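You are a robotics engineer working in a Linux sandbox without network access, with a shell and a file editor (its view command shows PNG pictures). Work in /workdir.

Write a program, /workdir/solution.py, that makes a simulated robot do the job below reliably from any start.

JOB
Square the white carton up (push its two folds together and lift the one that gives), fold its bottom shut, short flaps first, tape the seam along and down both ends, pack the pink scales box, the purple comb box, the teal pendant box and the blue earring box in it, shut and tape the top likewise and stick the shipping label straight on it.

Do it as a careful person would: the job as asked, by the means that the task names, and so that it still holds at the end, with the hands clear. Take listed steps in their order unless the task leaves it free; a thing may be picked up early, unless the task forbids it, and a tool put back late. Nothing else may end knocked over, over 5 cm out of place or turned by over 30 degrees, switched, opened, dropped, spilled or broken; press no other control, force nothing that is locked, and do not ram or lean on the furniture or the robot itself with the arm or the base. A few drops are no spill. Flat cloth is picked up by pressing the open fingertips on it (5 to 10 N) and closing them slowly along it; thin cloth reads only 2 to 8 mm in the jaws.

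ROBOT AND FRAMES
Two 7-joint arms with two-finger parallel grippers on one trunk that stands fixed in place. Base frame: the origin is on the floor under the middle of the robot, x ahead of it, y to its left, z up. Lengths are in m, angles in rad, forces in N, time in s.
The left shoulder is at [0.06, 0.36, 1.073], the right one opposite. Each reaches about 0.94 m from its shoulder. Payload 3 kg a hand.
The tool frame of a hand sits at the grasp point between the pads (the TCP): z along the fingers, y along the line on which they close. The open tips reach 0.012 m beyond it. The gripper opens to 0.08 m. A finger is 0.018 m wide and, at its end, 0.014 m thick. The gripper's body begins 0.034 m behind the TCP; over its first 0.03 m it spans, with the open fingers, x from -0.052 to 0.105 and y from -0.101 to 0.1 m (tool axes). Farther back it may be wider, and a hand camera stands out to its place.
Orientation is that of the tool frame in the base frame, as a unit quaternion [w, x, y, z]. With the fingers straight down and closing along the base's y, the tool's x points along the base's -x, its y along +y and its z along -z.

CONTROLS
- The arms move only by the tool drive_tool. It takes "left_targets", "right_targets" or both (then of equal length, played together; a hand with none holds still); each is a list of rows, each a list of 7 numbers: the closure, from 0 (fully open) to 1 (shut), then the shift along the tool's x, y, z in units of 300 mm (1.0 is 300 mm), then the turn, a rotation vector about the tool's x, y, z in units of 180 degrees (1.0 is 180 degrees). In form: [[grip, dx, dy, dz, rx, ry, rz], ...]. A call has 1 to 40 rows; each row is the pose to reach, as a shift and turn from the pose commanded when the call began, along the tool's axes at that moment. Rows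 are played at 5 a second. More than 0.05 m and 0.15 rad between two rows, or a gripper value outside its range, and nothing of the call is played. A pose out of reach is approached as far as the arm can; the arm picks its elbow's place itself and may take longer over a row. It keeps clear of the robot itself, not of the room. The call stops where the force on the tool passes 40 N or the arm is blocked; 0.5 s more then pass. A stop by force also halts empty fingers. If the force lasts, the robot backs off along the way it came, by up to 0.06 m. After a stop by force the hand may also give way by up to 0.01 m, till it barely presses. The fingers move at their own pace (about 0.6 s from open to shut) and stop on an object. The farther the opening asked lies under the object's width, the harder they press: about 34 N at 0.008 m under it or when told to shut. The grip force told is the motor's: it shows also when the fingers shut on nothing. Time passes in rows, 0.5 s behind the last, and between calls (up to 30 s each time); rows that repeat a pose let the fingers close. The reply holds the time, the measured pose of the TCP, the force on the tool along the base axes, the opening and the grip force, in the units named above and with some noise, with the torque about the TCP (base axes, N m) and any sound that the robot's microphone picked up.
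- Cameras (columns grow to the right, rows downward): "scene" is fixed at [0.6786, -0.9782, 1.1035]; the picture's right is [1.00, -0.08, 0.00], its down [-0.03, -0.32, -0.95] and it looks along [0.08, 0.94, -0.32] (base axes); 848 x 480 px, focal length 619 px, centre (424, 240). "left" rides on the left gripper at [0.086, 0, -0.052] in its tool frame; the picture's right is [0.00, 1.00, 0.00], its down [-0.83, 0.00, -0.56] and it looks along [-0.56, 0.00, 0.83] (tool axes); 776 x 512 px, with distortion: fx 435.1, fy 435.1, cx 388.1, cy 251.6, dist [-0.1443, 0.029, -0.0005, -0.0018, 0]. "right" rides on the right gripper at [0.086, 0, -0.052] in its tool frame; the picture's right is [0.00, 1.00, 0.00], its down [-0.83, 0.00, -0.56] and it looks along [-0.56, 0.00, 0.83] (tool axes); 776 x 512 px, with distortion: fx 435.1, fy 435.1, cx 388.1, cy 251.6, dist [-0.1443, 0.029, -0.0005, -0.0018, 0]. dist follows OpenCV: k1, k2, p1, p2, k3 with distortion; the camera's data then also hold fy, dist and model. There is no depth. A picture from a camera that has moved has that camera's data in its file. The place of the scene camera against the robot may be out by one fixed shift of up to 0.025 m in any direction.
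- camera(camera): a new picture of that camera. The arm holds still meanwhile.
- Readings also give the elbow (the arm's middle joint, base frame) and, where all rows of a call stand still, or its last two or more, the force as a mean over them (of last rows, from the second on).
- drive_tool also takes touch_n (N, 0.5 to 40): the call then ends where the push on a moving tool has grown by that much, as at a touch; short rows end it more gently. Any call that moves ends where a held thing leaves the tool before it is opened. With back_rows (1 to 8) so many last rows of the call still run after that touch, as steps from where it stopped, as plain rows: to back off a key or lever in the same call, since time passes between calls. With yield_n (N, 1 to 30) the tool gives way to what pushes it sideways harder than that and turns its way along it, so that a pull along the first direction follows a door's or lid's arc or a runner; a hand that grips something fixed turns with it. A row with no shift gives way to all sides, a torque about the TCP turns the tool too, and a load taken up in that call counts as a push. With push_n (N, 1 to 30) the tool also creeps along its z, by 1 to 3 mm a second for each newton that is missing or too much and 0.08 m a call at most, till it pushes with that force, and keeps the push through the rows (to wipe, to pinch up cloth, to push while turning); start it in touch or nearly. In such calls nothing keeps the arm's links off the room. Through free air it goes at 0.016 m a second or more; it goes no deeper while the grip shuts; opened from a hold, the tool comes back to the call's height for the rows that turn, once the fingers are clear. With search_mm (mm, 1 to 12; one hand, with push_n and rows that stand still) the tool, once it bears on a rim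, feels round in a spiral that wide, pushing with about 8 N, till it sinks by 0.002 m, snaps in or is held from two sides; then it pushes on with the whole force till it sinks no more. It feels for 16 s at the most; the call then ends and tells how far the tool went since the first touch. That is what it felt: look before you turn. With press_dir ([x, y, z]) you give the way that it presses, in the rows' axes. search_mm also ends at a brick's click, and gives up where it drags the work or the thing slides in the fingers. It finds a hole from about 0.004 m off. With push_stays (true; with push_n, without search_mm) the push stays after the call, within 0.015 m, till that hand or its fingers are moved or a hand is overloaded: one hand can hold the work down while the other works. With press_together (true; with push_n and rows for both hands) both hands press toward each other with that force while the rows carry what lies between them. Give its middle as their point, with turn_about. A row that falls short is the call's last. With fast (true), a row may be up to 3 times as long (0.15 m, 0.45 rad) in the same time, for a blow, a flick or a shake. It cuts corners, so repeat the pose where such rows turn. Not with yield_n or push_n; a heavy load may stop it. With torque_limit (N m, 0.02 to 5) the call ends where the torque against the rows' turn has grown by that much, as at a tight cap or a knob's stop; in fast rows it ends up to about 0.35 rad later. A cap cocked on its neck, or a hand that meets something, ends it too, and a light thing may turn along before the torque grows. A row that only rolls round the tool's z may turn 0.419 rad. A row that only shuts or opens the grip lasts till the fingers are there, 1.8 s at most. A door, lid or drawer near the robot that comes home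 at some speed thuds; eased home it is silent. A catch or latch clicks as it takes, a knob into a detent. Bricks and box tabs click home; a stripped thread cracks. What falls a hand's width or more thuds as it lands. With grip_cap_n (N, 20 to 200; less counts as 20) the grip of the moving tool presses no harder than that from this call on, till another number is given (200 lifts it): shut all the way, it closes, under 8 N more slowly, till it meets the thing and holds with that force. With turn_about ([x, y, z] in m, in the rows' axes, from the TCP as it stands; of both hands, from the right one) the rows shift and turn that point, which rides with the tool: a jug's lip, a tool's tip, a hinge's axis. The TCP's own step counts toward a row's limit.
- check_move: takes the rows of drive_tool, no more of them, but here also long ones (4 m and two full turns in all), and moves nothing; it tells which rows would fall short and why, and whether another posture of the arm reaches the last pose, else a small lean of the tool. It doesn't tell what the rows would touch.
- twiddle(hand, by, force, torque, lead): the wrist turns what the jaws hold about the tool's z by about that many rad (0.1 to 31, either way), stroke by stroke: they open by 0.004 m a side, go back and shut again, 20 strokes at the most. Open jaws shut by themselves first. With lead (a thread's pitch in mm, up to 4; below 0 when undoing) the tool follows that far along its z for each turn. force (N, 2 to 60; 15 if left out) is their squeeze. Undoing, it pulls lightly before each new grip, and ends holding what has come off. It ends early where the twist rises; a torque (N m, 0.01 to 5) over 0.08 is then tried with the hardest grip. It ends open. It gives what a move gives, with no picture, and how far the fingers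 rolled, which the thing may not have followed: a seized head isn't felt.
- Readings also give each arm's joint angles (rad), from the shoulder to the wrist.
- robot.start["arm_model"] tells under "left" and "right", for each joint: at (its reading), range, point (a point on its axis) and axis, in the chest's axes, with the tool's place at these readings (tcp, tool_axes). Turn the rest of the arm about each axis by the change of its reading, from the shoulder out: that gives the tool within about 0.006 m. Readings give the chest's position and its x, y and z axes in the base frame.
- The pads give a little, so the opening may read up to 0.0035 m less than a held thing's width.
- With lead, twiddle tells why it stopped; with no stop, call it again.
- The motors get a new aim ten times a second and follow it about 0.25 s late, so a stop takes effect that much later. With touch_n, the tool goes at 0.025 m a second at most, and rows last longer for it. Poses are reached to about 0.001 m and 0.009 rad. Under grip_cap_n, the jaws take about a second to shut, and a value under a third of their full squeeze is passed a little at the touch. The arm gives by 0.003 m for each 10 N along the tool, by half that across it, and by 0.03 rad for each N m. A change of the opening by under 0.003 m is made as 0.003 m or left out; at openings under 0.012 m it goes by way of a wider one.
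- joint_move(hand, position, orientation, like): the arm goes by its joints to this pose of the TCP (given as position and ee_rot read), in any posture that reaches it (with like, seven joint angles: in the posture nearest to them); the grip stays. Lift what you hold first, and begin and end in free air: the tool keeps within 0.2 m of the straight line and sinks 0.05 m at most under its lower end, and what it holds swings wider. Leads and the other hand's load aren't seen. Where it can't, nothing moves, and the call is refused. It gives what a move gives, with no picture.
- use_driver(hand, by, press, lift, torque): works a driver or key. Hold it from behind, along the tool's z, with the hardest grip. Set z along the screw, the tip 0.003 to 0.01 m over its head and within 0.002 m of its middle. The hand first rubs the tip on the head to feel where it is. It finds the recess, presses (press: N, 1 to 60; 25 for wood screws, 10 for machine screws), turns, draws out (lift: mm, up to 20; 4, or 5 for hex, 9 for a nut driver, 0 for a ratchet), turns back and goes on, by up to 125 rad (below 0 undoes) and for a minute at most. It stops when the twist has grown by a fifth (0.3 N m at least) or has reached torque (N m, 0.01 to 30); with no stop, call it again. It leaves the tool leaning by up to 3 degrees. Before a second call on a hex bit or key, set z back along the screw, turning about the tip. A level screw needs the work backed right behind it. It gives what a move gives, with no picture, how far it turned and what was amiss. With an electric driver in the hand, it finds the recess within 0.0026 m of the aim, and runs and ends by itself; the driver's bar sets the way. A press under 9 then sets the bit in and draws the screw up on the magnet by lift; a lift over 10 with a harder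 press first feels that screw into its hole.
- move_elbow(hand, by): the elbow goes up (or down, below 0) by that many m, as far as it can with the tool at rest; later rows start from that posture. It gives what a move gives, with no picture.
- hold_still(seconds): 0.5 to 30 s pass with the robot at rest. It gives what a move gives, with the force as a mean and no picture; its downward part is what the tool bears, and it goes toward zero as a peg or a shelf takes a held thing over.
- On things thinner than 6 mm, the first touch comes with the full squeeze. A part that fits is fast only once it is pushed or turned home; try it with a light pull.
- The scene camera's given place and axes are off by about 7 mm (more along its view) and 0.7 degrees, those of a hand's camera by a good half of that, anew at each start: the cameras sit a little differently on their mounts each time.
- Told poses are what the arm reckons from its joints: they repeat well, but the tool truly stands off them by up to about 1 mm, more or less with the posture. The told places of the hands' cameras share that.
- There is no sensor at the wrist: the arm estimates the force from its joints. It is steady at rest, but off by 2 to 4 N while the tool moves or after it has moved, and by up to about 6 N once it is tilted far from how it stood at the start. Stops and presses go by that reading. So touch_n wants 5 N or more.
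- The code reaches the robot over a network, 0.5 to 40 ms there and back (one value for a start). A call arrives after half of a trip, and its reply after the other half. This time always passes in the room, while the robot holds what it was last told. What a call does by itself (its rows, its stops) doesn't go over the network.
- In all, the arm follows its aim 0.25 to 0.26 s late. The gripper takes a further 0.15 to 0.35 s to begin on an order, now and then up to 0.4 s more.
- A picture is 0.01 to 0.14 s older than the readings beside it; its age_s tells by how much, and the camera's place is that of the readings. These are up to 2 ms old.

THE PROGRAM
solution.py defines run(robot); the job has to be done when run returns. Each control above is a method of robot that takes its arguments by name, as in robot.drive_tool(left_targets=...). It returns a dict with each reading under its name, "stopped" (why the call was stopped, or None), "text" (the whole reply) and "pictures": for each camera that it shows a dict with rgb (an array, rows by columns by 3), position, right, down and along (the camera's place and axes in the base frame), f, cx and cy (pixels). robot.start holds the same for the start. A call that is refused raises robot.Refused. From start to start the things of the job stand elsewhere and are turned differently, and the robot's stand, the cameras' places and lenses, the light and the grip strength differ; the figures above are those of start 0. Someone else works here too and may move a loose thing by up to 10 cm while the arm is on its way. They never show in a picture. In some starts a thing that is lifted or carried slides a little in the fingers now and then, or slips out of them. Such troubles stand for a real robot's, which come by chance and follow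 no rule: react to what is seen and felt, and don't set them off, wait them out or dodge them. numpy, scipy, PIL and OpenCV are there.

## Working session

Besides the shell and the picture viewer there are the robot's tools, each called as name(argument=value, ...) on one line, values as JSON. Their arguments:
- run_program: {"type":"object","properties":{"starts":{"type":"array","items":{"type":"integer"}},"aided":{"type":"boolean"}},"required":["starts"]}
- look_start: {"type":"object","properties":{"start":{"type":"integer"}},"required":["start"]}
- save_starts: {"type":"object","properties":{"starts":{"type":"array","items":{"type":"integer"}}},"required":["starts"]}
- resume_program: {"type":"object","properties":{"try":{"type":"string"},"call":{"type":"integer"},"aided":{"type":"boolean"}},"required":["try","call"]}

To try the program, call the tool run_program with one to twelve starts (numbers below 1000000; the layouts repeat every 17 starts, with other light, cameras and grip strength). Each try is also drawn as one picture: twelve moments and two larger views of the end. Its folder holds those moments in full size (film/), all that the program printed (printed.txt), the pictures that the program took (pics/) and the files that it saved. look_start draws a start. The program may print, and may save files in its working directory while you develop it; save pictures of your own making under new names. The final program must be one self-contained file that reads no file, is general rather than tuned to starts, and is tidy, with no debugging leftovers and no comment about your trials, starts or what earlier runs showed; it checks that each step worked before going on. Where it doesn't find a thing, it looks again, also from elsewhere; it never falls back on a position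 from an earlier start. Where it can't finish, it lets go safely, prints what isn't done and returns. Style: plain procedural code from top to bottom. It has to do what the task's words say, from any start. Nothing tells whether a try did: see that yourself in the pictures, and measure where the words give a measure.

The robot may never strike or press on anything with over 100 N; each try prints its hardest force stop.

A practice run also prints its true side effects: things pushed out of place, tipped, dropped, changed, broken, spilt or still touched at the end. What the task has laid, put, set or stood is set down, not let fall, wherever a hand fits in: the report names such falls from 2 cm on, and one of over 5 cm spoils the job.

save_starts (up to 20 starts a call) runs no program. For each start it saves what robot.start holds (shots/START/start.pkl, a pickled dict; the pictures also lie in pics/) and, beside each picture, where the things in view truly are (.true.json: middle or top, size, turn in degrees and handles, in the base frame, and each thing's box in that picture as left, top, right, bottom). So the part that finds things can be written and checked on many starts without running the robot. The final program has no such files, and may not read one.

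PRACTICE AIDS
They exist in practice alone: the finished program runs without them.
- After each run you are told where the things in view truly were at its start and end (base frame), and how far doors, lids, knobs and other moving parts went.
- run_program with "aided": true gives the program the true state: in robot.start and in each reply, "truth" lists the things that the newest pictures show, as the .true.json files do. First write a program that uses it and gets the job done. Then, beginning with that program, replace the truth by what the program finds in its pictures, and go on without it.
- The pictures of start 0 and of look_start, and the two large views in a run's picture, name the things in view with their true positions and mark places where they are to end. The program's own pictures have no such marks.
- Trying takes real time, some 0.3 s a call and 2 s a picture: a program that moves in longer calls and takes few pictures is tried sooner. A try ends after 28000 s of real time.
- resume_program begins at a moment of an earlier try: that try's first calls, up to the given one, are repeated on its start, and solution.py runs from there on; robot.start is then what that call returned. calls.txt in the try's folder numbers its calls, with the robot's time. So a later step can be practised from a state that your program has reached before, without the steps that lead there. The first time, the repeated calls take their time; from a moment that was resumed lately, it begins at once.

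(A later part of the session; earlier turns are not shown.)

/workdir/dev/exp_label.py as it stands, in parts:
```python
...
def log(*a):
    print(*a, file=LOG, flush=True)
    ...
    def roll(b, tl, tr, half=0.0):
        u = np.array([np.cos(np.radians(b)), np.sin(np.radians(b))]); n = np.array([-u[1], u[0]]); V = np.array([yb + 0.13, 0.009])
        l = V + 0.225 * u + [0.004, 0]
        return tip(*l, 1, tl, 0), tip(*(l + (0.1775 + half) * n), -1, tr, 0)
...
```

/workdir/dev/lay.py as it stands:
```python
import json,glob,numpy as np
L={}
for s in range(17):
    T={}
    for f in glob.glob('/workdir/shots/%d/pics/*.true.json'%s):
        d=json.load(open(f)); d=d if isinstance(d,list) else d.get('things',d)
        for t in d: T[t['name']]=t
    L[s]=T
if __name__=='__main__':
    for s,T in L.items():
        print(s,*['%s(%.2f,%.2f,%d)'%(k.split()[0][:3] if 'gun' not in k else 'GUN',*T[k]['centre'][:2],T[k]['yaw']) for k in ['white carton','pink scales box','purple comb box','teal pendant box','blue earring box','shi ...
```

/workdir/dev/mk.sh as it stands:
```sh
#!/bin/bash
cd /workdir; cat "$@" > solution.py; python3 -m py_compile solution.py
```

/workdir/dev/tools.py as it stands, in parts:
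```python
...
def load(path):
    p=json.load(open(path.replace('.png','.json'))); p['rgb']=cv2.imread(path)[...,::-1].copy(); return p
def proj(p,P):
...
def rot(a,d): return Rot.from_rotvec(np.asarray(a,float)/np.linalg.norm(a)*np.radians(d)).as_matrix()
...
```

View /workdir/dev/m_left0.jpg

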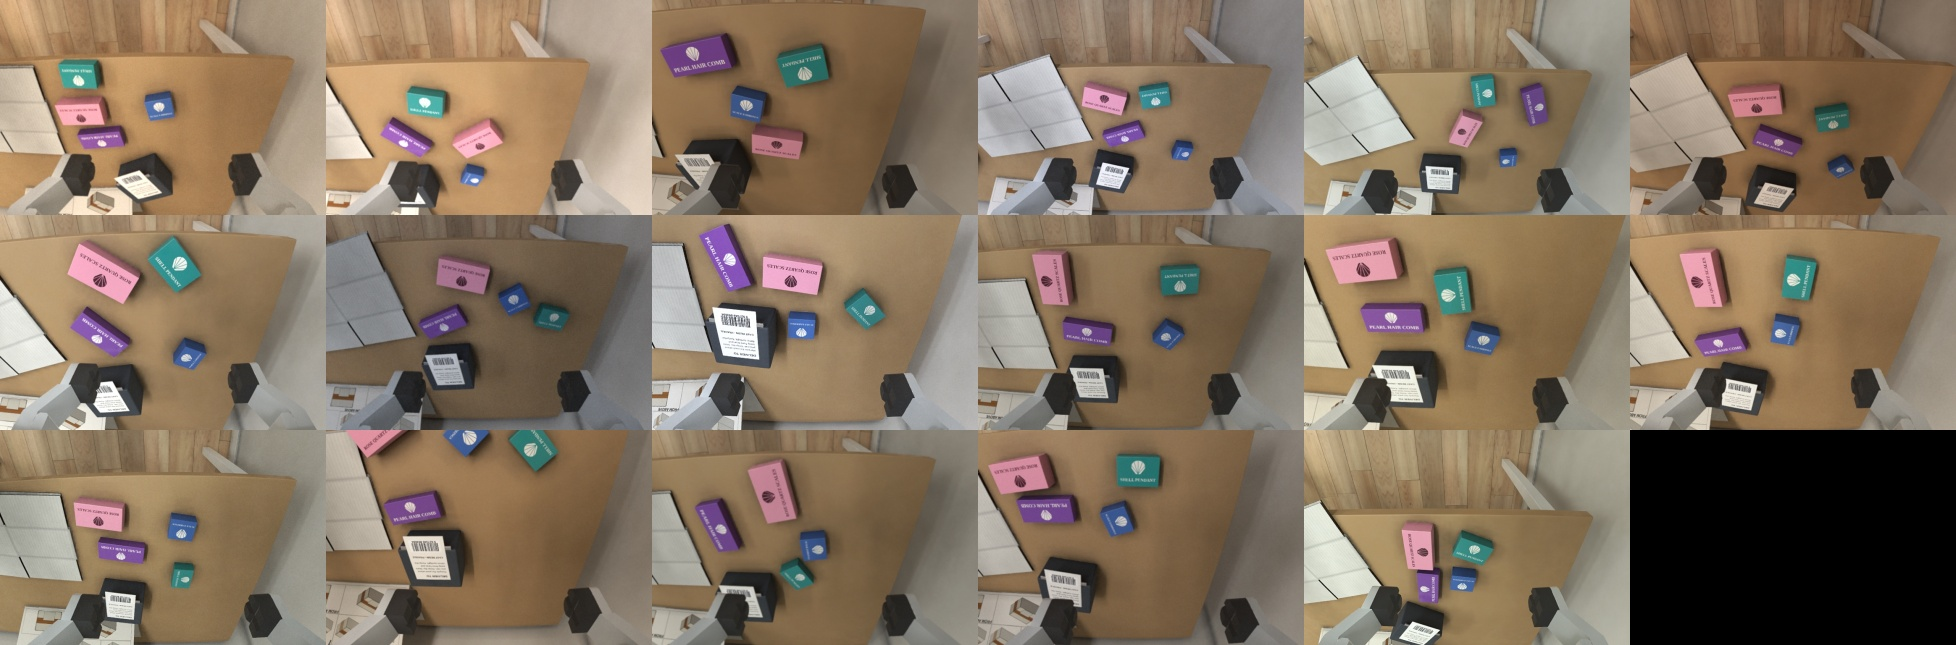

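View /workdir/dev/m_right0.jpg

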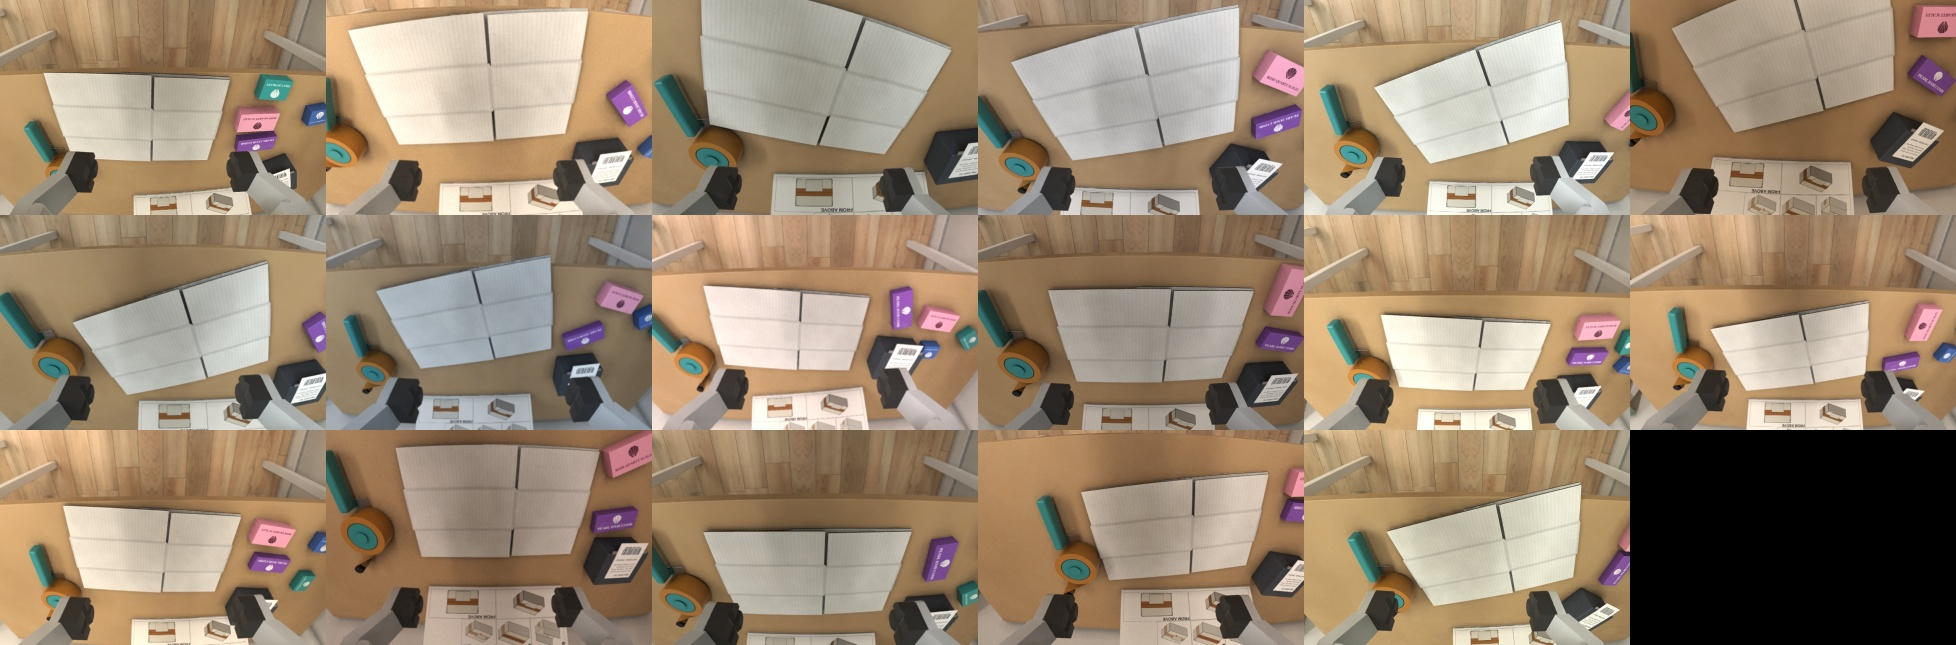

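```bash
cd /workdir; python3 - <<'EOF'
import cv2,numpy as np,glob
ims=[]
for f in ['shots/9/pics/000_left.png','shots/2/pics/000_right.png','runs/037_start9/v003_left_drag.png','runs/043_start9/v006_left_thumb.png']:
    im=cv2.imread(f)[350:512,90:690]; im=(255*(im/255.)**0.6).astype(np.uint8)
    ims.append(cv2.resize(im,None,fx=3,fy=3,interpolation=cv2.INTER_CUBIC))
cv2.imwrite('dev/a.jpg',np.vstack(ims))
EOF
cat shots/9/pics/000_left.json; echo; cat shots/2/pics/000_left.json; echo; python3 - <<'EOF'
import sys; sys.path.insert(0,'/workdir/dev')
from lay import L
for s,T in L.items(): print(s, T['white carton']['centre'], T['white carton']['yaw'], T.get('teal tape gun',{}).get('centre'), T.get('teal tape gun',{}).get('yaw'), T.get('label feeder',{}).get('centre'))
EOF
```

```text
{"position": [0.4635, 0.2928, 1.0828], "right": [0.0012, 1.0, -0.0003], "down": [0.8271, -0.0008, 0.5621], "along": [0.5621, -0.0009, -0.8271], "f": 435.1, "cx": 388.1, "cy": 251.6, "fy": 435.1, "dist": [-0.1443, 0.029, -0.0005, -0.0018, 0], "model": "radial", "age_s": 0.05}
{"position": [0.5086, 0.2792, 1.0297], "right": [0.0015, 1.0, 0.001], "down": [0.8266, -0.0018, 0.5628], "along": [0.5628, 0.0, -0.8266], "f": 435.1, "cx": 388.1, "cy": 251.6, "fy": 435.1, "dist": [-0.1443, 0.029, -0.0005, -0.0018, 0], "model": "radial", "age_s": 0.051}
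0 [0.72, -0.217, 0.742] -93.0 None None None
1 [0.72, -0.195, 0.742] -86.0 None None None
2 [0.714, -0.199, 0.742] -104.0 None None None
3 [0.704, -0.068, 0.742] -77.0 None None None
4 [0.699, -0.071, 0.742] -70.0 None None None
5 [0.673, -0.078, 0.742] -73.0 None None None
6 [0.716, -0.161, 0.742] -72.0 None None [0.876, 0.104, 0.777]
7 [0.71, -0.138, 0.742] -79.0 None None [0.901, 0.092, 0.777]
8 [0.718, -0.184, 0.742] -95.0 None None [0.775, 0.041, 0.777]
9 [0.725, -0.065, 0.742] -90.0 None None None
10 [0.725, -0.201, 0.742] -94.0 None None [0.856, 0.07, 0.777]
11 [0.712, -0.223, 0.742] -78.0 None None [0.901, 0.045, 0.777]
12 [0.69, -0.183, 0.742] -94.0 None None None
13 [0.725, -0.165, 0.742] -90.0 None None [0.856, 0.07, 0.777]
14 [0.725, -0.165, 0.742] -90.0 None None [0.856, 0.07, 0.777]
15 [0.741, -0.165, 0.742] -83.0 None None [0.87, 0.078, 0.777]
16 [0.707, -0.13, 0.742] -75.0 None None None
```

View /workdir/dev/a.jpg

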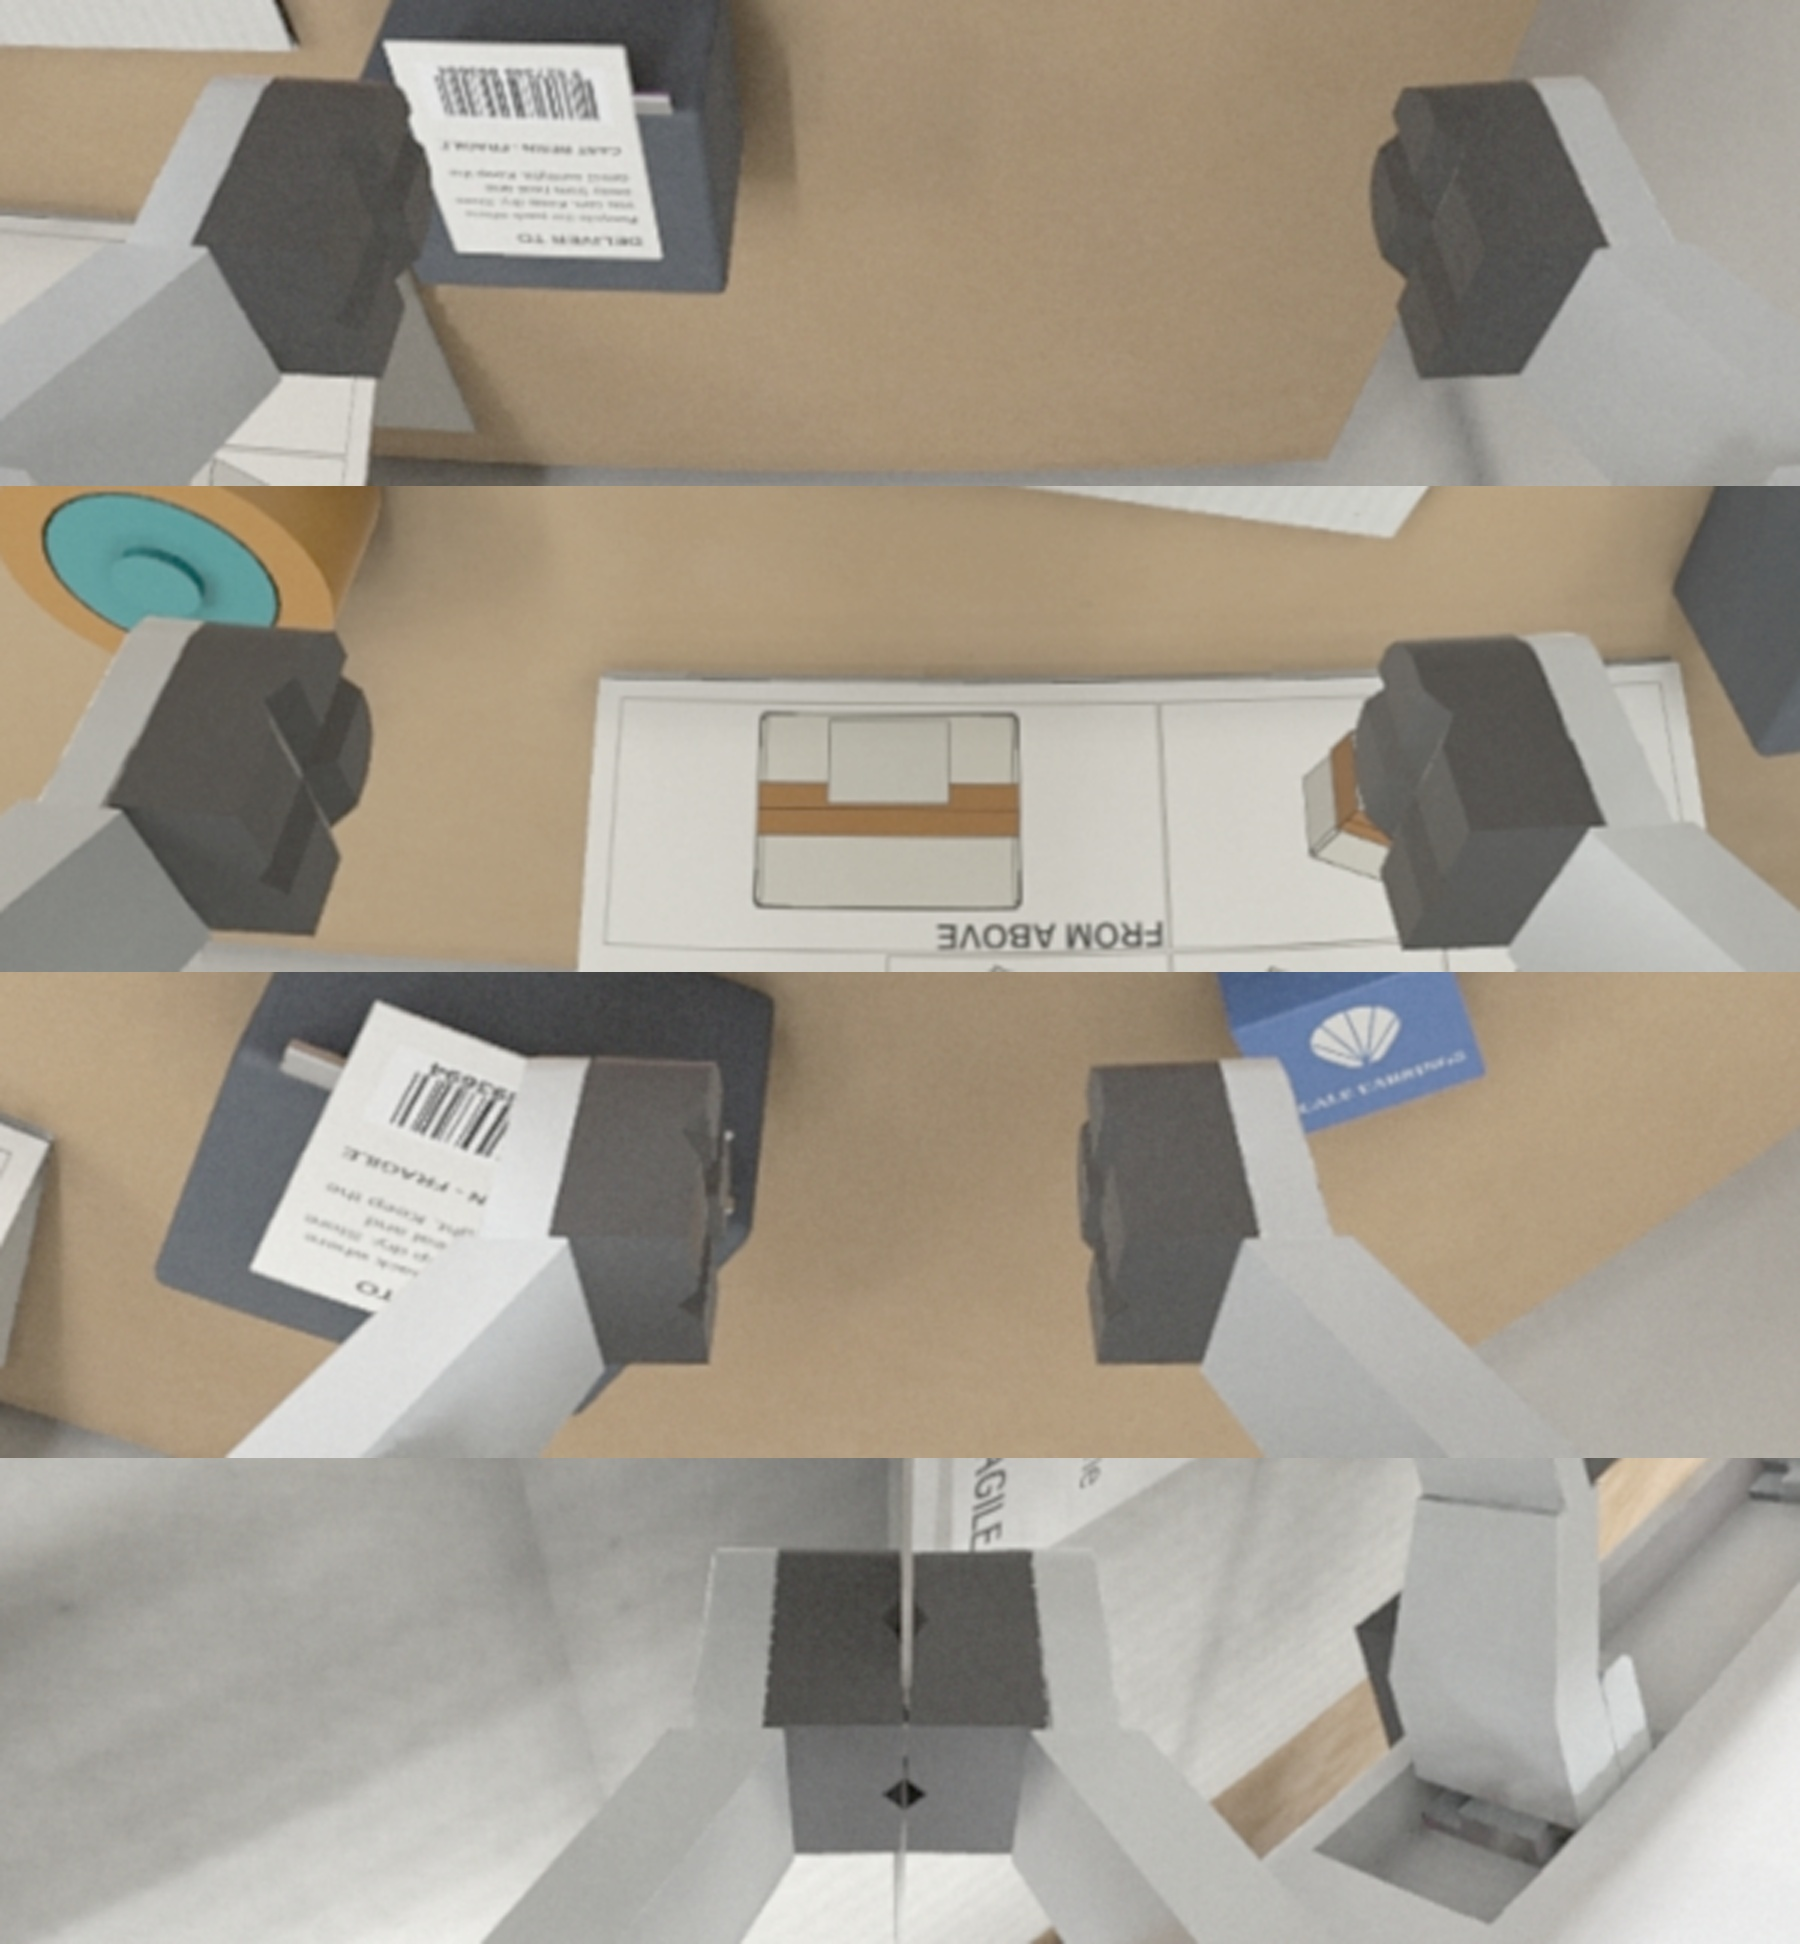

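save_starts(starts=[17,18,19,20,21,22,23,24,25,26,27,28,29,30,31,32,33,34,35,36])

```text
shots/17: start.pkl, pics/000_scene.true.json, pics/000_right.true.json, pics/000_left.true.json
shots/18: start.pkl, pics/000_scene.true.json, pics/000_right.true.json, pics/000_left.true.json
shots/19: start.pkl, pics/000_scene.true.json, pics/000_right.true.json, pics/000_left.true.json
shots/20: start.pkl, pics/000_scene.true.json, pics/000_right.true.json, pics/000_left.true.json
shots/21: start.pkl, pics/000_scene.true.json, pics/000_right.true.json, pics/000_left.true.json
shots/22: start.pkl, pics/000_scene.true.json, pics/000_right.true.json, pics/000_left.true.json
shots/23: start.pkl, pics/000_scene.true.json, pics/000_right.true.json, pics/000_left.true.json
shots/24: start.pkl, pics/000_scene.true.json, pics/000_right.true.json, pics/000_left.true.json
shots/25: start.pkl, pics/000_scene.true.json, pics/000_right.true.json, pics/000_left.true.json
shots/26: start.pkl, pics/000_scene.true.json, pics/000_right.true.json, pics/000_left.true.json
shots/27: start.pkl, pics/000_scene.true.json, pics/000_right.true.json, pics/000_left.true.json
shots/28: start.pkl, pics/000_scene.true.json, pics/000_right.true.json, pics/000_left.true.json
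shots/29: start.pkl, pics/000_scene.true.json, pics/000_right.true.json, pics/000_left.true.json
shots/30: start.pkl, pics/000_scene.true.json, pics/000_right.true.json, pics/000_left.true.json
shots/31: start.pkl, pics/000_scene.true.json, pics/000_right.true.json, pics/000_left.true.json
shots/32: start.pkl, pics/000_scene.true.json, pics/000_right.true.json, pics/000_left.true.json
shots/33: start.pkl, pics/000_scene.true.json, pics/000_right.true.json, pics/000_left.true.json
shots/34: start.pkl, pics/000_scene.true.json, pics/000_right.true.json, pics/000_left.true.json
shots/35: start.pkl, pics/000_scene.true.json, pics/000_right.true.json, pics/000_left.true.json
shots/36: start.pkl, pics/000_scene.true.json, pics/000_right.true.json, pics/000_left.true.json
```

```bash
cd /workdir; cat > dev/col.py <<'EOF'
import sys; sys.path.insert(0,'dev')
from tools import *
import glob
from collections import defaultdict
D=defaultdict(list)
def truthof(s):
    T={}
    for f in glob.glob('shots/%d/pics/*.true.json'%s):
        d=json.load(open(f)); d=d if isinstance(d,list) else d.get('things',d)
        for t in d: T[t['name']]=t
    return T
if __name__=='__main__':
  for s in range(37):
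    T=truthof(s)
    if s>=17: print(s, T['white carton']['centre'], T['white carton']['yaw'], [k for k in T if 'gun' in k], T.get('pink scales box',{}).get('centre'), pickle.load(open('shots/%d/start.pkl'%s,'rb'))['chest position'])
    for cam in ('left','right'):
        p=load('shots/%d/pics/000_%s.png'%(s,cam)); L=np.log(cv2.GaussianBlur(p['rgb'].astype(np.float32),(0,0),1.2)+4)
        F=np.dstack([L[...,0]-L[...,1],L[...,2]-L[...,1],L[...,1]])
        fin=np.median(np.r_[F[470:490,100:130].reshape(-1,3),F[470:490,650:680].reshape(-1,3)],0)
        D['finger'].append(fin)
        def add(n,P):
            uv=proj(p,P); ok=np.isfinite(uv).all(1); uv=uv[ok]; ok=(uv[:,0]>5)&(uv[:,0]<770)&(uv[:,1]>5)&(uv[:,1]<360)
            if ok.mean()>0.7 if len(ok) else False:
                u=uv[ok].round().astype(int); v=np.median(F[u[:,1],u[:,0]],0); D[n].append(v); D[n+' rel'].append(v-fin)
        g=np.array([(a,b,0) for a in np.linspace(-.4,.4,9) for b in np.linspace(-.4,.4,9)])
        for n in ('pink scales box','purple comb box','teal pendant box','blue earring box','shipping label','white carton'):
            if n in T:
                t=T[n]; add(n,(g*t['size'])@rot([0,0,1],t['yaw']).T+[*t['centre'][:2],t['foot_top_z'][1]+(0.008 if 'carton' in n else 0)])
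        add('table',g*[.2,.1,0]+[.72,.47,.74]); add('floor',g*[.2,.4,0]+[.55,0,0])
  for n in sorted(D):
    a=np.array(D[n]); print('%-24s n=%2d'%(n,len(a)),' | '.join('%.2f [%.2f %.2f]'%(a[:,i].mean(),a[:,i].min(),a[:,i].max()) for i in range(3)))
EOF
python3 dev/col.py
```

```text
17 [0.72, -0.217, 0.742] -93.0 [] [0.696, -0.006, 0.756] [0.0002, 0.0001, 1.0729]
18 [0.72, -0.195, 0.742] -86.0 [] [0.758, 0.228, 0.756] [-0.0, 0.0001, 1.0731]
19 [0.714, -0.2, 0.742] -104.0 [] [0.788, 0.205, 0.756] [0.0001, 0.0, 1.0729]
20 [0.704, -0.068, 0.742] -77.0 [] [0.656, 0.133, 0.756] [-0.0, 0.0001, 1.073]
21 [0.699, -0.071, 0.742] -70.0 [] [0.737, 0.233, 0.756] [0.0001, 0.0001, 1.0731]
22 [0.673, -0.078, 0.742] -73.0 [] [0.608, 0.122, 0.756] [0.0, -0.0001, 1.0729]
23 [0.716, -0.161, 0.742] -72.0 [] [0.587, 0.134, 0.756] [-0.0001, 0.0001, 1.073]
24 [0.71, -0.138, 0.742] -79.0 [] [0.647, 0.144, 0.756] [-0.0002, -0.0, 1.073]
25 [0.718, -0.184, 0.742] -95.0 [] [0.653, 0.148, 0.756] [0.0001, 0.0001, 1.0731]
26 [0.725, -0.065, 0.742] -90.0 [] [0.586, 0.123, 0.756] [0.0, -0.0001, 1.0731]
27 [0.725, -0.201, 0.742] -94.0 [] [0.605, 0.047, 0.756] [0.0001, -0.0001, 1.073]
28 [0.712, -0.223, 0.742] -78.0 [] [0.608, 0.025, 0.756] [-0.0, -0.0, 1.0729]
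29 [0.69, -0.183, 0.742] -94.0 [] [0.607, 0.029, 0.756] [-0.0001, 0.0, 1.073]
30 [0.725, -0.165, 0.742] -90.0 [] [0.59, 0.014, 0.756] [-0.0001, -0.0, 1.0729]
31 [0.725, -0.165, 0.742] -90.0 [] [0.593, 0.165, 0.756] [0.0003, -0.0001, 1.073]
32 [0.741, -0.165, 0.742] -83.0 [] [0.603, 0.039, 0.756] [0.0, 0.0002, 1.073]
33 [0.707, -0.13, 0.742] -75.0 [] [0.647, 0.139, 0.756] [0.0002, -0.0001, 1.073]
34 [0.72, -0.217, 0.742] -93.0 [] [0.696, -0.006, 0.756] [-0.0001, -0.0002, 1.0728]
35 [0.72, -0.195, 0.742] -86.0 [] [0.758, 0.228, 0.756] [0.0, -0.0, 1.0729]
36 [0.714, -0.199, 0.742] -104.0 [] [0.788, 0.205, 0.756] [0.0, -0.0002, 1.0728]
blue earring box         n=29 -0.30 [-0.41 -0.04] | 0.41 [0.20 0.53] | 4.58 [4.28 4.90]
blue earring box rel     n=29 -0.31 [-0.40 -0.10] | 0.45 [0.21 0.52] | -0.37 [-0.58 -0.17]
finger                   n=74 0.02 [-0.08 0.10] | -0.05 [-0.14 0.07] | 4.97 [4.58 5.31]
floor                    n=38 0.19 [0.13 0.26] | -0.27 [-0.35 -0.14] | 4.84 [4.53 5.10]
floor rel                n=38 0.18 [0.15 0.19] | -0.21 [-0.23 -0.19] | -0.12 [-0.36 0.06]
pink scales box          n=54 0.38 [0.21 0.47] | 0.11 [0.03 0.22] | 5.03 [4.77 5.34]
pink scales box rel      n=54 0.36 [0.25 0.40] | 0.15 [0.14 0.18] | 0.06 [-0.16 0.24]
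purple comb box          n=56 0.43 [0.29 0.53] | 0.60 [0.39 0.76] | 4.41 [4.09 4.74]
purple comb box rel      n=56 0.41 [0.29 0.48] | 0.64 [0.45 0.76] | -0.56 [-0.81 -0.25]
shipping label           n= 6 0.04 [-0.01 0.09] | -0.05 [-0.11 0.01] | 5.32 [5.17 5.47]
shipping label rel       n= 6 0.01 [-0.00 0.02] | 0.00 [-0.01 0.02] | 0.36 [0.24 0.44]
table                    n=34 0.13 [0.03 0.30] | -0.20 [-0.40 -0.04] | 4.65 [4.29 4.94]
table rel                n=34 0.12 [0.04 0.23] | -0.15 [-0.31 -0.05] | -0.30 [-0.48 -0.03]
teal pendant box         n=41 -0.78 [-1.05 -0.29] | -0.05 [-0.12 0.05] | 4.89 [4.47 5.22]
teal pendant box rel     n=41 -0.80 [-1.01 -0.34] | -0.00 [-0.02 0.02] | -0.07 [-0.34 0.21]
white carton             n=49 0.03 [-0.06 0.10] | -0.07 [-0.13 0.04] | 5.22 [4.89 5.45]
white carton rel         n=49 0.01 [-0.00 0.03] | -0.02 [-0.03 0.00] | 0.23 [0.06 0.40]
```

```bash
cd /workdir
mkdir -p src; cat > src/a_geo.py <<'EOF'
import cv2
import numpy as np
from scipy.ndimage import map_coordinates
from scipy.optimize import minimize
from scipy.spatial.transform import Rotation


# ---------------------------------------------------------------- geometry

X, Y, Z = np.eye(3)
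inv = np.linalg.inv


def unit(v):
    return np.asarray(v, float) / np.linalg.norm(v)


def rot(axis, degrees):
    return Rotation.from_rotvec(unit(axis) * np.radians(degrees)).as_matrix()


def pose(p, R=np.eye(3)):
    T = np.eye(4)
    T[:3, :3], T[:3, 3] = R, p
    return T


def placed(x, y, z, yaw=0.0):
    return pose([x, y, z], rot(Z, yaw))


def yaw_of(T):
    return np.degrees(np.arctan2(T[1, 0], T[0, 0]))


def apply(T, points):
    return np.asarray(points, float) @ T[:3, :3].T + T[:3, 3]


def between(A, B, s):
    turn = Rotation.from_matrix(A[:3, :3].T @ B[:3, :3]).as_rotvec()
    return pose(A[:3, 3] + s * (B[:3, 3] - A[:3, 3]), A[:3, :3] @ Rotation.from_rotvec(s * turn).as_matrix())


def apart(A, B):
    """The distance (m) and the angle (degrees) between two poses."""
    return np.linalg.norm(A[:3, 3] - B[:3, 3]), np.degrees(Rotation.from_matrix(A[:3, :3].T @ B[:3, :3]).magnitude())


DOWN = rot(Y, 180)
EOF
cat > src/c_vis.py <<'EOF'


# ---------------------------------------------------------------- seeing

HUES = {"pink": (0.36, 0.15), "purple": (0.42, 0.65), "teal": (-0.8, 0.0), "blue": (-0.32, 0.46),
        "orange": (0.45, -0.9)}


def project(view, points):
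    """The pixels (column, row) of points in the base frame; NaN behind the camera or far outside."""
    p = (points - view["eye"][:3, 3]) @ view["eye"][:3, :3]
    depth = np.where(p[..., 2] > 0.01, p[..., 2], np.nan)
    x, y = p[..., 0] / depth, p[..., 1] / depth
    r2 = x * x + y * y
    k1, k2, p1, p2, k3 = view["dist"]
    k = np.where(r2 < 2.0, 1 + r2 * (k1 + r2 * (k2 + r2 * k3)), np.nan)
    return (view["cx"] + view["f"] * (x * k + 2 * p1 * x * y + p2 * (r2 + 2 * x * x)),
            view["cy"] + view["fy"] * (y * k + 2 * p2 * x * y + p1 * (r2 + 2 * y * y)))


def sample(view, layer, points):
    """A layer's values at the points; NaN outside the picture and behind the fingers."""
    u, v = np.nan_to_num(project(view, points), nan=-9.0)
    return map_coordinates(view[layer], [v, u], order=1, cval=np.nan)


def make_view(picture, tool, opening, mount):
    """Turns a hand camera's picture into one layer per colour, with the fingers' grey as the white."""
    told = pose(picture["position"], np.column_stack([picture[k] for k in ("right", "down", "along")]))
    view = {k: picture[k] for k in ("f", "fy", "cx", "cy", "dist")}
    view["eye"] = tool @ mount @ inv(tool) @ told
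    r, g, b = np.log(cv2.GaussianBlur(picture["rgb"].astype(np.float32), (0, 0), 0.8) + 4).transpose(2, 0, 1)
    view.update(red=r - g, yellow=b - g, light=g)
    shanks = apply(tool, [[0.01, side * (opening / 2 + y), z] for side in (1, -1)
                          for y in (0.014, 0.016, 0.018) for z in (-0.015, -0.017, -0.019)])
    u, v, light = (view[k] - np.nanmedian(sample(view, k, shanks)) for k in ("red", "yellow", "light"))
    fingers = np.zeros(g.shape, np.uint8)
    for side in (1, -1):
        corners = [[x, side * (opening / 2 + y), z] for x in (-0.011, 0.012)
                   for y, z in ((-0.002, 0.014), (0.016, 0.014), (-0.002, -0.04), (0.032, -0.03))]
        pixels = np.column_stack(project(view, apply(tool, corners)))
        cv2.fillConvexPoly(fingers, cv2.convexHull(np.int32(pixels[np.isfinite(pixels[:, 0])])), 1)
    hidden = np.where(fingers > 0, np.nan, 0)
    grey = np.clip(1.2 - np.hypot(u - 0.01, v + 0.01) / 0.25, 0, 1)
    view["pad"] = np.clip(0.15 - light, 0, 1)
    view["black"] = np.clip(-0.3 - light, 0, 0.7) / 0.7 + hidden
    view["white"] = grey * np.clip(light + 1.2, 0, 0.6) / 0.6 + hidden
    for name, (a, b) in HUES.items():
        match = (u * a + v * b - 1.5 * abs(u * b - v * a)) / (a * a + b * b)
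        view[name] = np.clip((match - (0.6 if name == "orange" else 0.25)) / 0.4, 0, 1) + hidden
    return view


def prism(colour, corners, bottom, top, spacing=0.008):
    """An upright prism as points on its edges, each with the normals of the two faces that meet there."""
    a = np.array([[x, y, 0.0] for x, y in corners])
    b = np.roll(a, -1, axis=0)
    normals = [unit(np.cross(q - p, Z)) for p, q in zip(a, b)]
    points = []
    for i, (p, q) in enumerate(zip(a, b)):
        for start, end, other in ((p + top * Z, q + top * Z, Z), (p + bottom * Z, q + bottom * Z, -Z),
                                  (p + bottom * Z, p + top * Z, normals[i - 1])):
            n = round(np.linalg.norm(end - start) / spacing)
            points += [(start + (k + 0.5) / n * (end - start), normals[i], other) for k in range(n)]
    return (colour, *np.array(points).transpose(1, 0, 2))


def block(colour, size, middle=(0, 0, 0), spacing=0.008):
    (x, y, z), (a, b, c) = middle, np.asarray(size) / 2
    return prism(colour, [(x - a, y - b), (x + a, y - b), (x + a, y + b), (x - a, y + b)], z - c, z + c, spacing)


def drum(colour, x, y, radius, bottom, top):
    angles = np.linspace(0, 2 * np.pi, 20, endpoint=False)
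    return prism(colour, np.column_stack([x + radius * np.cos(angles), y + radius * np.sin(angles)]), bottom, top,
                 min(0.008, radius / 2))


def contrast(views, model, poses, reach):
    """For each pose, from 0 to 1: how much of the model's colour ends just at its outline."""
    R, t = poses[:, :3, :3], poses[:, None, :3, 3]
    total = seen = outline = 0
    for view in views:
        eye = (view["eye"][:3, 3] - t) @ R
        for colour, points, first, second in model:
            rim = (((eye - points) * first).sum(2) > 0) != (((eye - points) * second).sum(2) > 0)
            out = reach * (first + second) / (1 + (first * second).sum(1, keepdims=True))
            inside, outside = (sample(view, colour, p @ R.transpose(0, 2, 1) + t) for p in (points - out, points + out))
            valid = rim & np.isfinite(inside - outside)
            total = total + np.where(valid, inside - outside, 0).sum(1)
            seen, outline = seen + valid.sum(1), outline + rim.sum(1)
    return total / np.maximum(seen, 0.6 * outline)


def refine(views, model, T, reach, free=(0, 1, 5)):
    """The pose near T whose outline fits best, and how well. free: shifts along and turns about T's axes."""
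    lever = max(np.linalg.norm(part[1], axis=1).max() for part in model)

    def moved(values):
        change = np.zeros(6)
        change[list(free)] = values
        return T @ pose(change[:3], Rotation.from_rotvec(change[3:] / lever).as_matrix())

    fine = max(0.0003, 0.003 * min(np.linalg.norm(view["eye"][:3, 3] - T[:3, 3]) for view in views))
    best = np.zeros(len(free))
    for reach in np.geomspace(reach, fine, 4):
        simplex = best + reach * np.vstack([np.zeros(len(free)), np.eye(len(free))])
        best = minimize(lambda v: -sum(contrast(views, model, moved(v)[None], reach * s)[0] for s in (0.5, 1)), best,
                        method="Nelder-Mead",
                        options=dict(initial_simplex=simplex, xatol=reach / 12, fatol=1, maxfev=60 * len(free))).x
    return moved(best), contrast(views, model, moved(best)[None], 2 * fine)[0]


def search(views, model, middle, radius, yaws, step):
    """The best upright pose of the model within radius of middle, and how well it fits."""
    offsets = np.arange(-radius, radius + 1e-6, step)
    spots = np.array([middle + x * X + y * Y for x in offsets for y in offsets])
    colour, points = model[0][:2]
    patch = np.array([[x, y, 0] for x in (-1, 0, 1) for y in (-1, 0, 1)]) * step * 1.5 + points[:, 2].max() * Z
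    filled = np.max([np.nan_to_num(sample(view, colour, spots[:, None] + patch)).mean(1) for view in views], axis=0)
    if not (filled > 0.3).any():
        return pose(middle), 0.0
    turns = [rot(Z, yaw) for yaw in yaws]
    poses = np.array([pose(spot, R) for spot in spots[filled > 0.3] for R in turns])
    thinned = [(part[0], *(a[::max(1, len(a) // 80)] for a in part[1:])) for part in model]
    scores = np.concatenate([contrast(views, thinned, poses[i:i + 2000], step) for i in range(0, len(poses), 2000)])
    fits = []
    for _ in range(3):
        T = poses[scores.argmax()]
        fits.append(refine(views, model, T, step))
        scores[(np.linalg.norm(poses[:, :3, 3] - T[:3, 3], axis=1) < 2.5 * step) & (poses[:, :3, 0] @ T[:3, 0] > 0.9)] = -1
    return max(fits, key=lambda fit: fit[1])
EOF
cat > dev/vt.py <<'EOF'
import sys,pickle,json,glob,time; sys.path.insert(0,'/workdir/dev')
for f in ('a_geo','c_vis'): exec(open('/workdir/src/%s.py'%f).read())
from col import truthof
np.set_printoptions(suppress=True,precision=4,linewidth=200)
def tool_of(r,h):
    w,x,y,z=r[h+'_ee_rot']; return pose(r[h+'_position'],Rotation.from_quat([x,y,z,w]).as_matrix())
def shot(s,h,mount=np.eye(4)):
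    r=pickle.load(open('/workdir/shots/%d/start.pkl'%s,'rb')); p=r['pictures'][h]
    v=make_view(p,tool_of(r,h),r[h+'_grip_width'],mount); v['rgb']=p['rgb']; v['tool']=tool_of(r,h); return v
def draw(v,items,scale=1):
    im=cv2.resize(v['rgb'][...,::-1],None,fx=scale,fy=scale,interpolation=cv2.INTER_CUBIC)
    for model,T in items:
        eye=apply(inv(T),v['eye'][:3,3])
        for c,P,a,b in model:
            rim=(((eye-P)*a).sum(1)>0)!=(((eye-P)*b).sum(1)>0)
            for u,w in zip(*project(v,apply(T,P[rim]))):
                if np.isfinite(u): cv2.circle(im,(int((u+.5)*scale),int((w+.5)*scale)),1,(0,0,255),-1)
    return im
def mont(ims,cols,path='/workdir/dev/m.jpg'):
    ims=list(ims)+[ims[0]*0]*(-len(ims)%cols); cv2.imwrite(path,np.vstack([np.hstack(ims[i:i+cols]) for i in range(0,len(ims),cols)]))
EOF
cat > dev/t.py <<'EOF'
from vt import *
# mean pad picture, back-projected on the plane x=+.0088 of the tool, and edge model fit
def pads(w,p):
    parts=[]
    for s in (1,-1):
        E=[]
        for y in np.linspace(0.002,0.007,6):
            E.append(([0.0088,s*(w/2+y),p[0]],X,Z)); E.append(([-0.0088,s*(w/2+y*0.85),p[1]],-X,-Z))
        for z in np.linspace(-0.006,0.008,8): E.append(([0.0088,s*(w/2+p[2]),z],X,s*Y))
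        for x in np.linspace(-0.007,0.006,8): E.append(([x,s*(w/2+p[3]),p[1]],-Z,s*Y))
        parts.append(('pad',*np.array(E,float).transpose(1,0,2)))
    return parts
ims=[]
for s,h in ((9,'left'),(2,'right'),(20,'left'),(21,'right')):
    v=shot(s,h); ims.append(draw(v,[(pads(0.08,[0.0105,-0.0075,0.0087,0.0075]),v['tool'])],2)[700:,150:1400])
    ims.append(np.uint8(np.nan_to_num(cv2.resize(np.dstack([v['white'],v['pad'],v['black']]),None,fx=2,fy=2))*255)[700:,150:1400])
mont(ims[:6],1)
EOF
cd dev; python3 t.py
```

```text
(no output)
```

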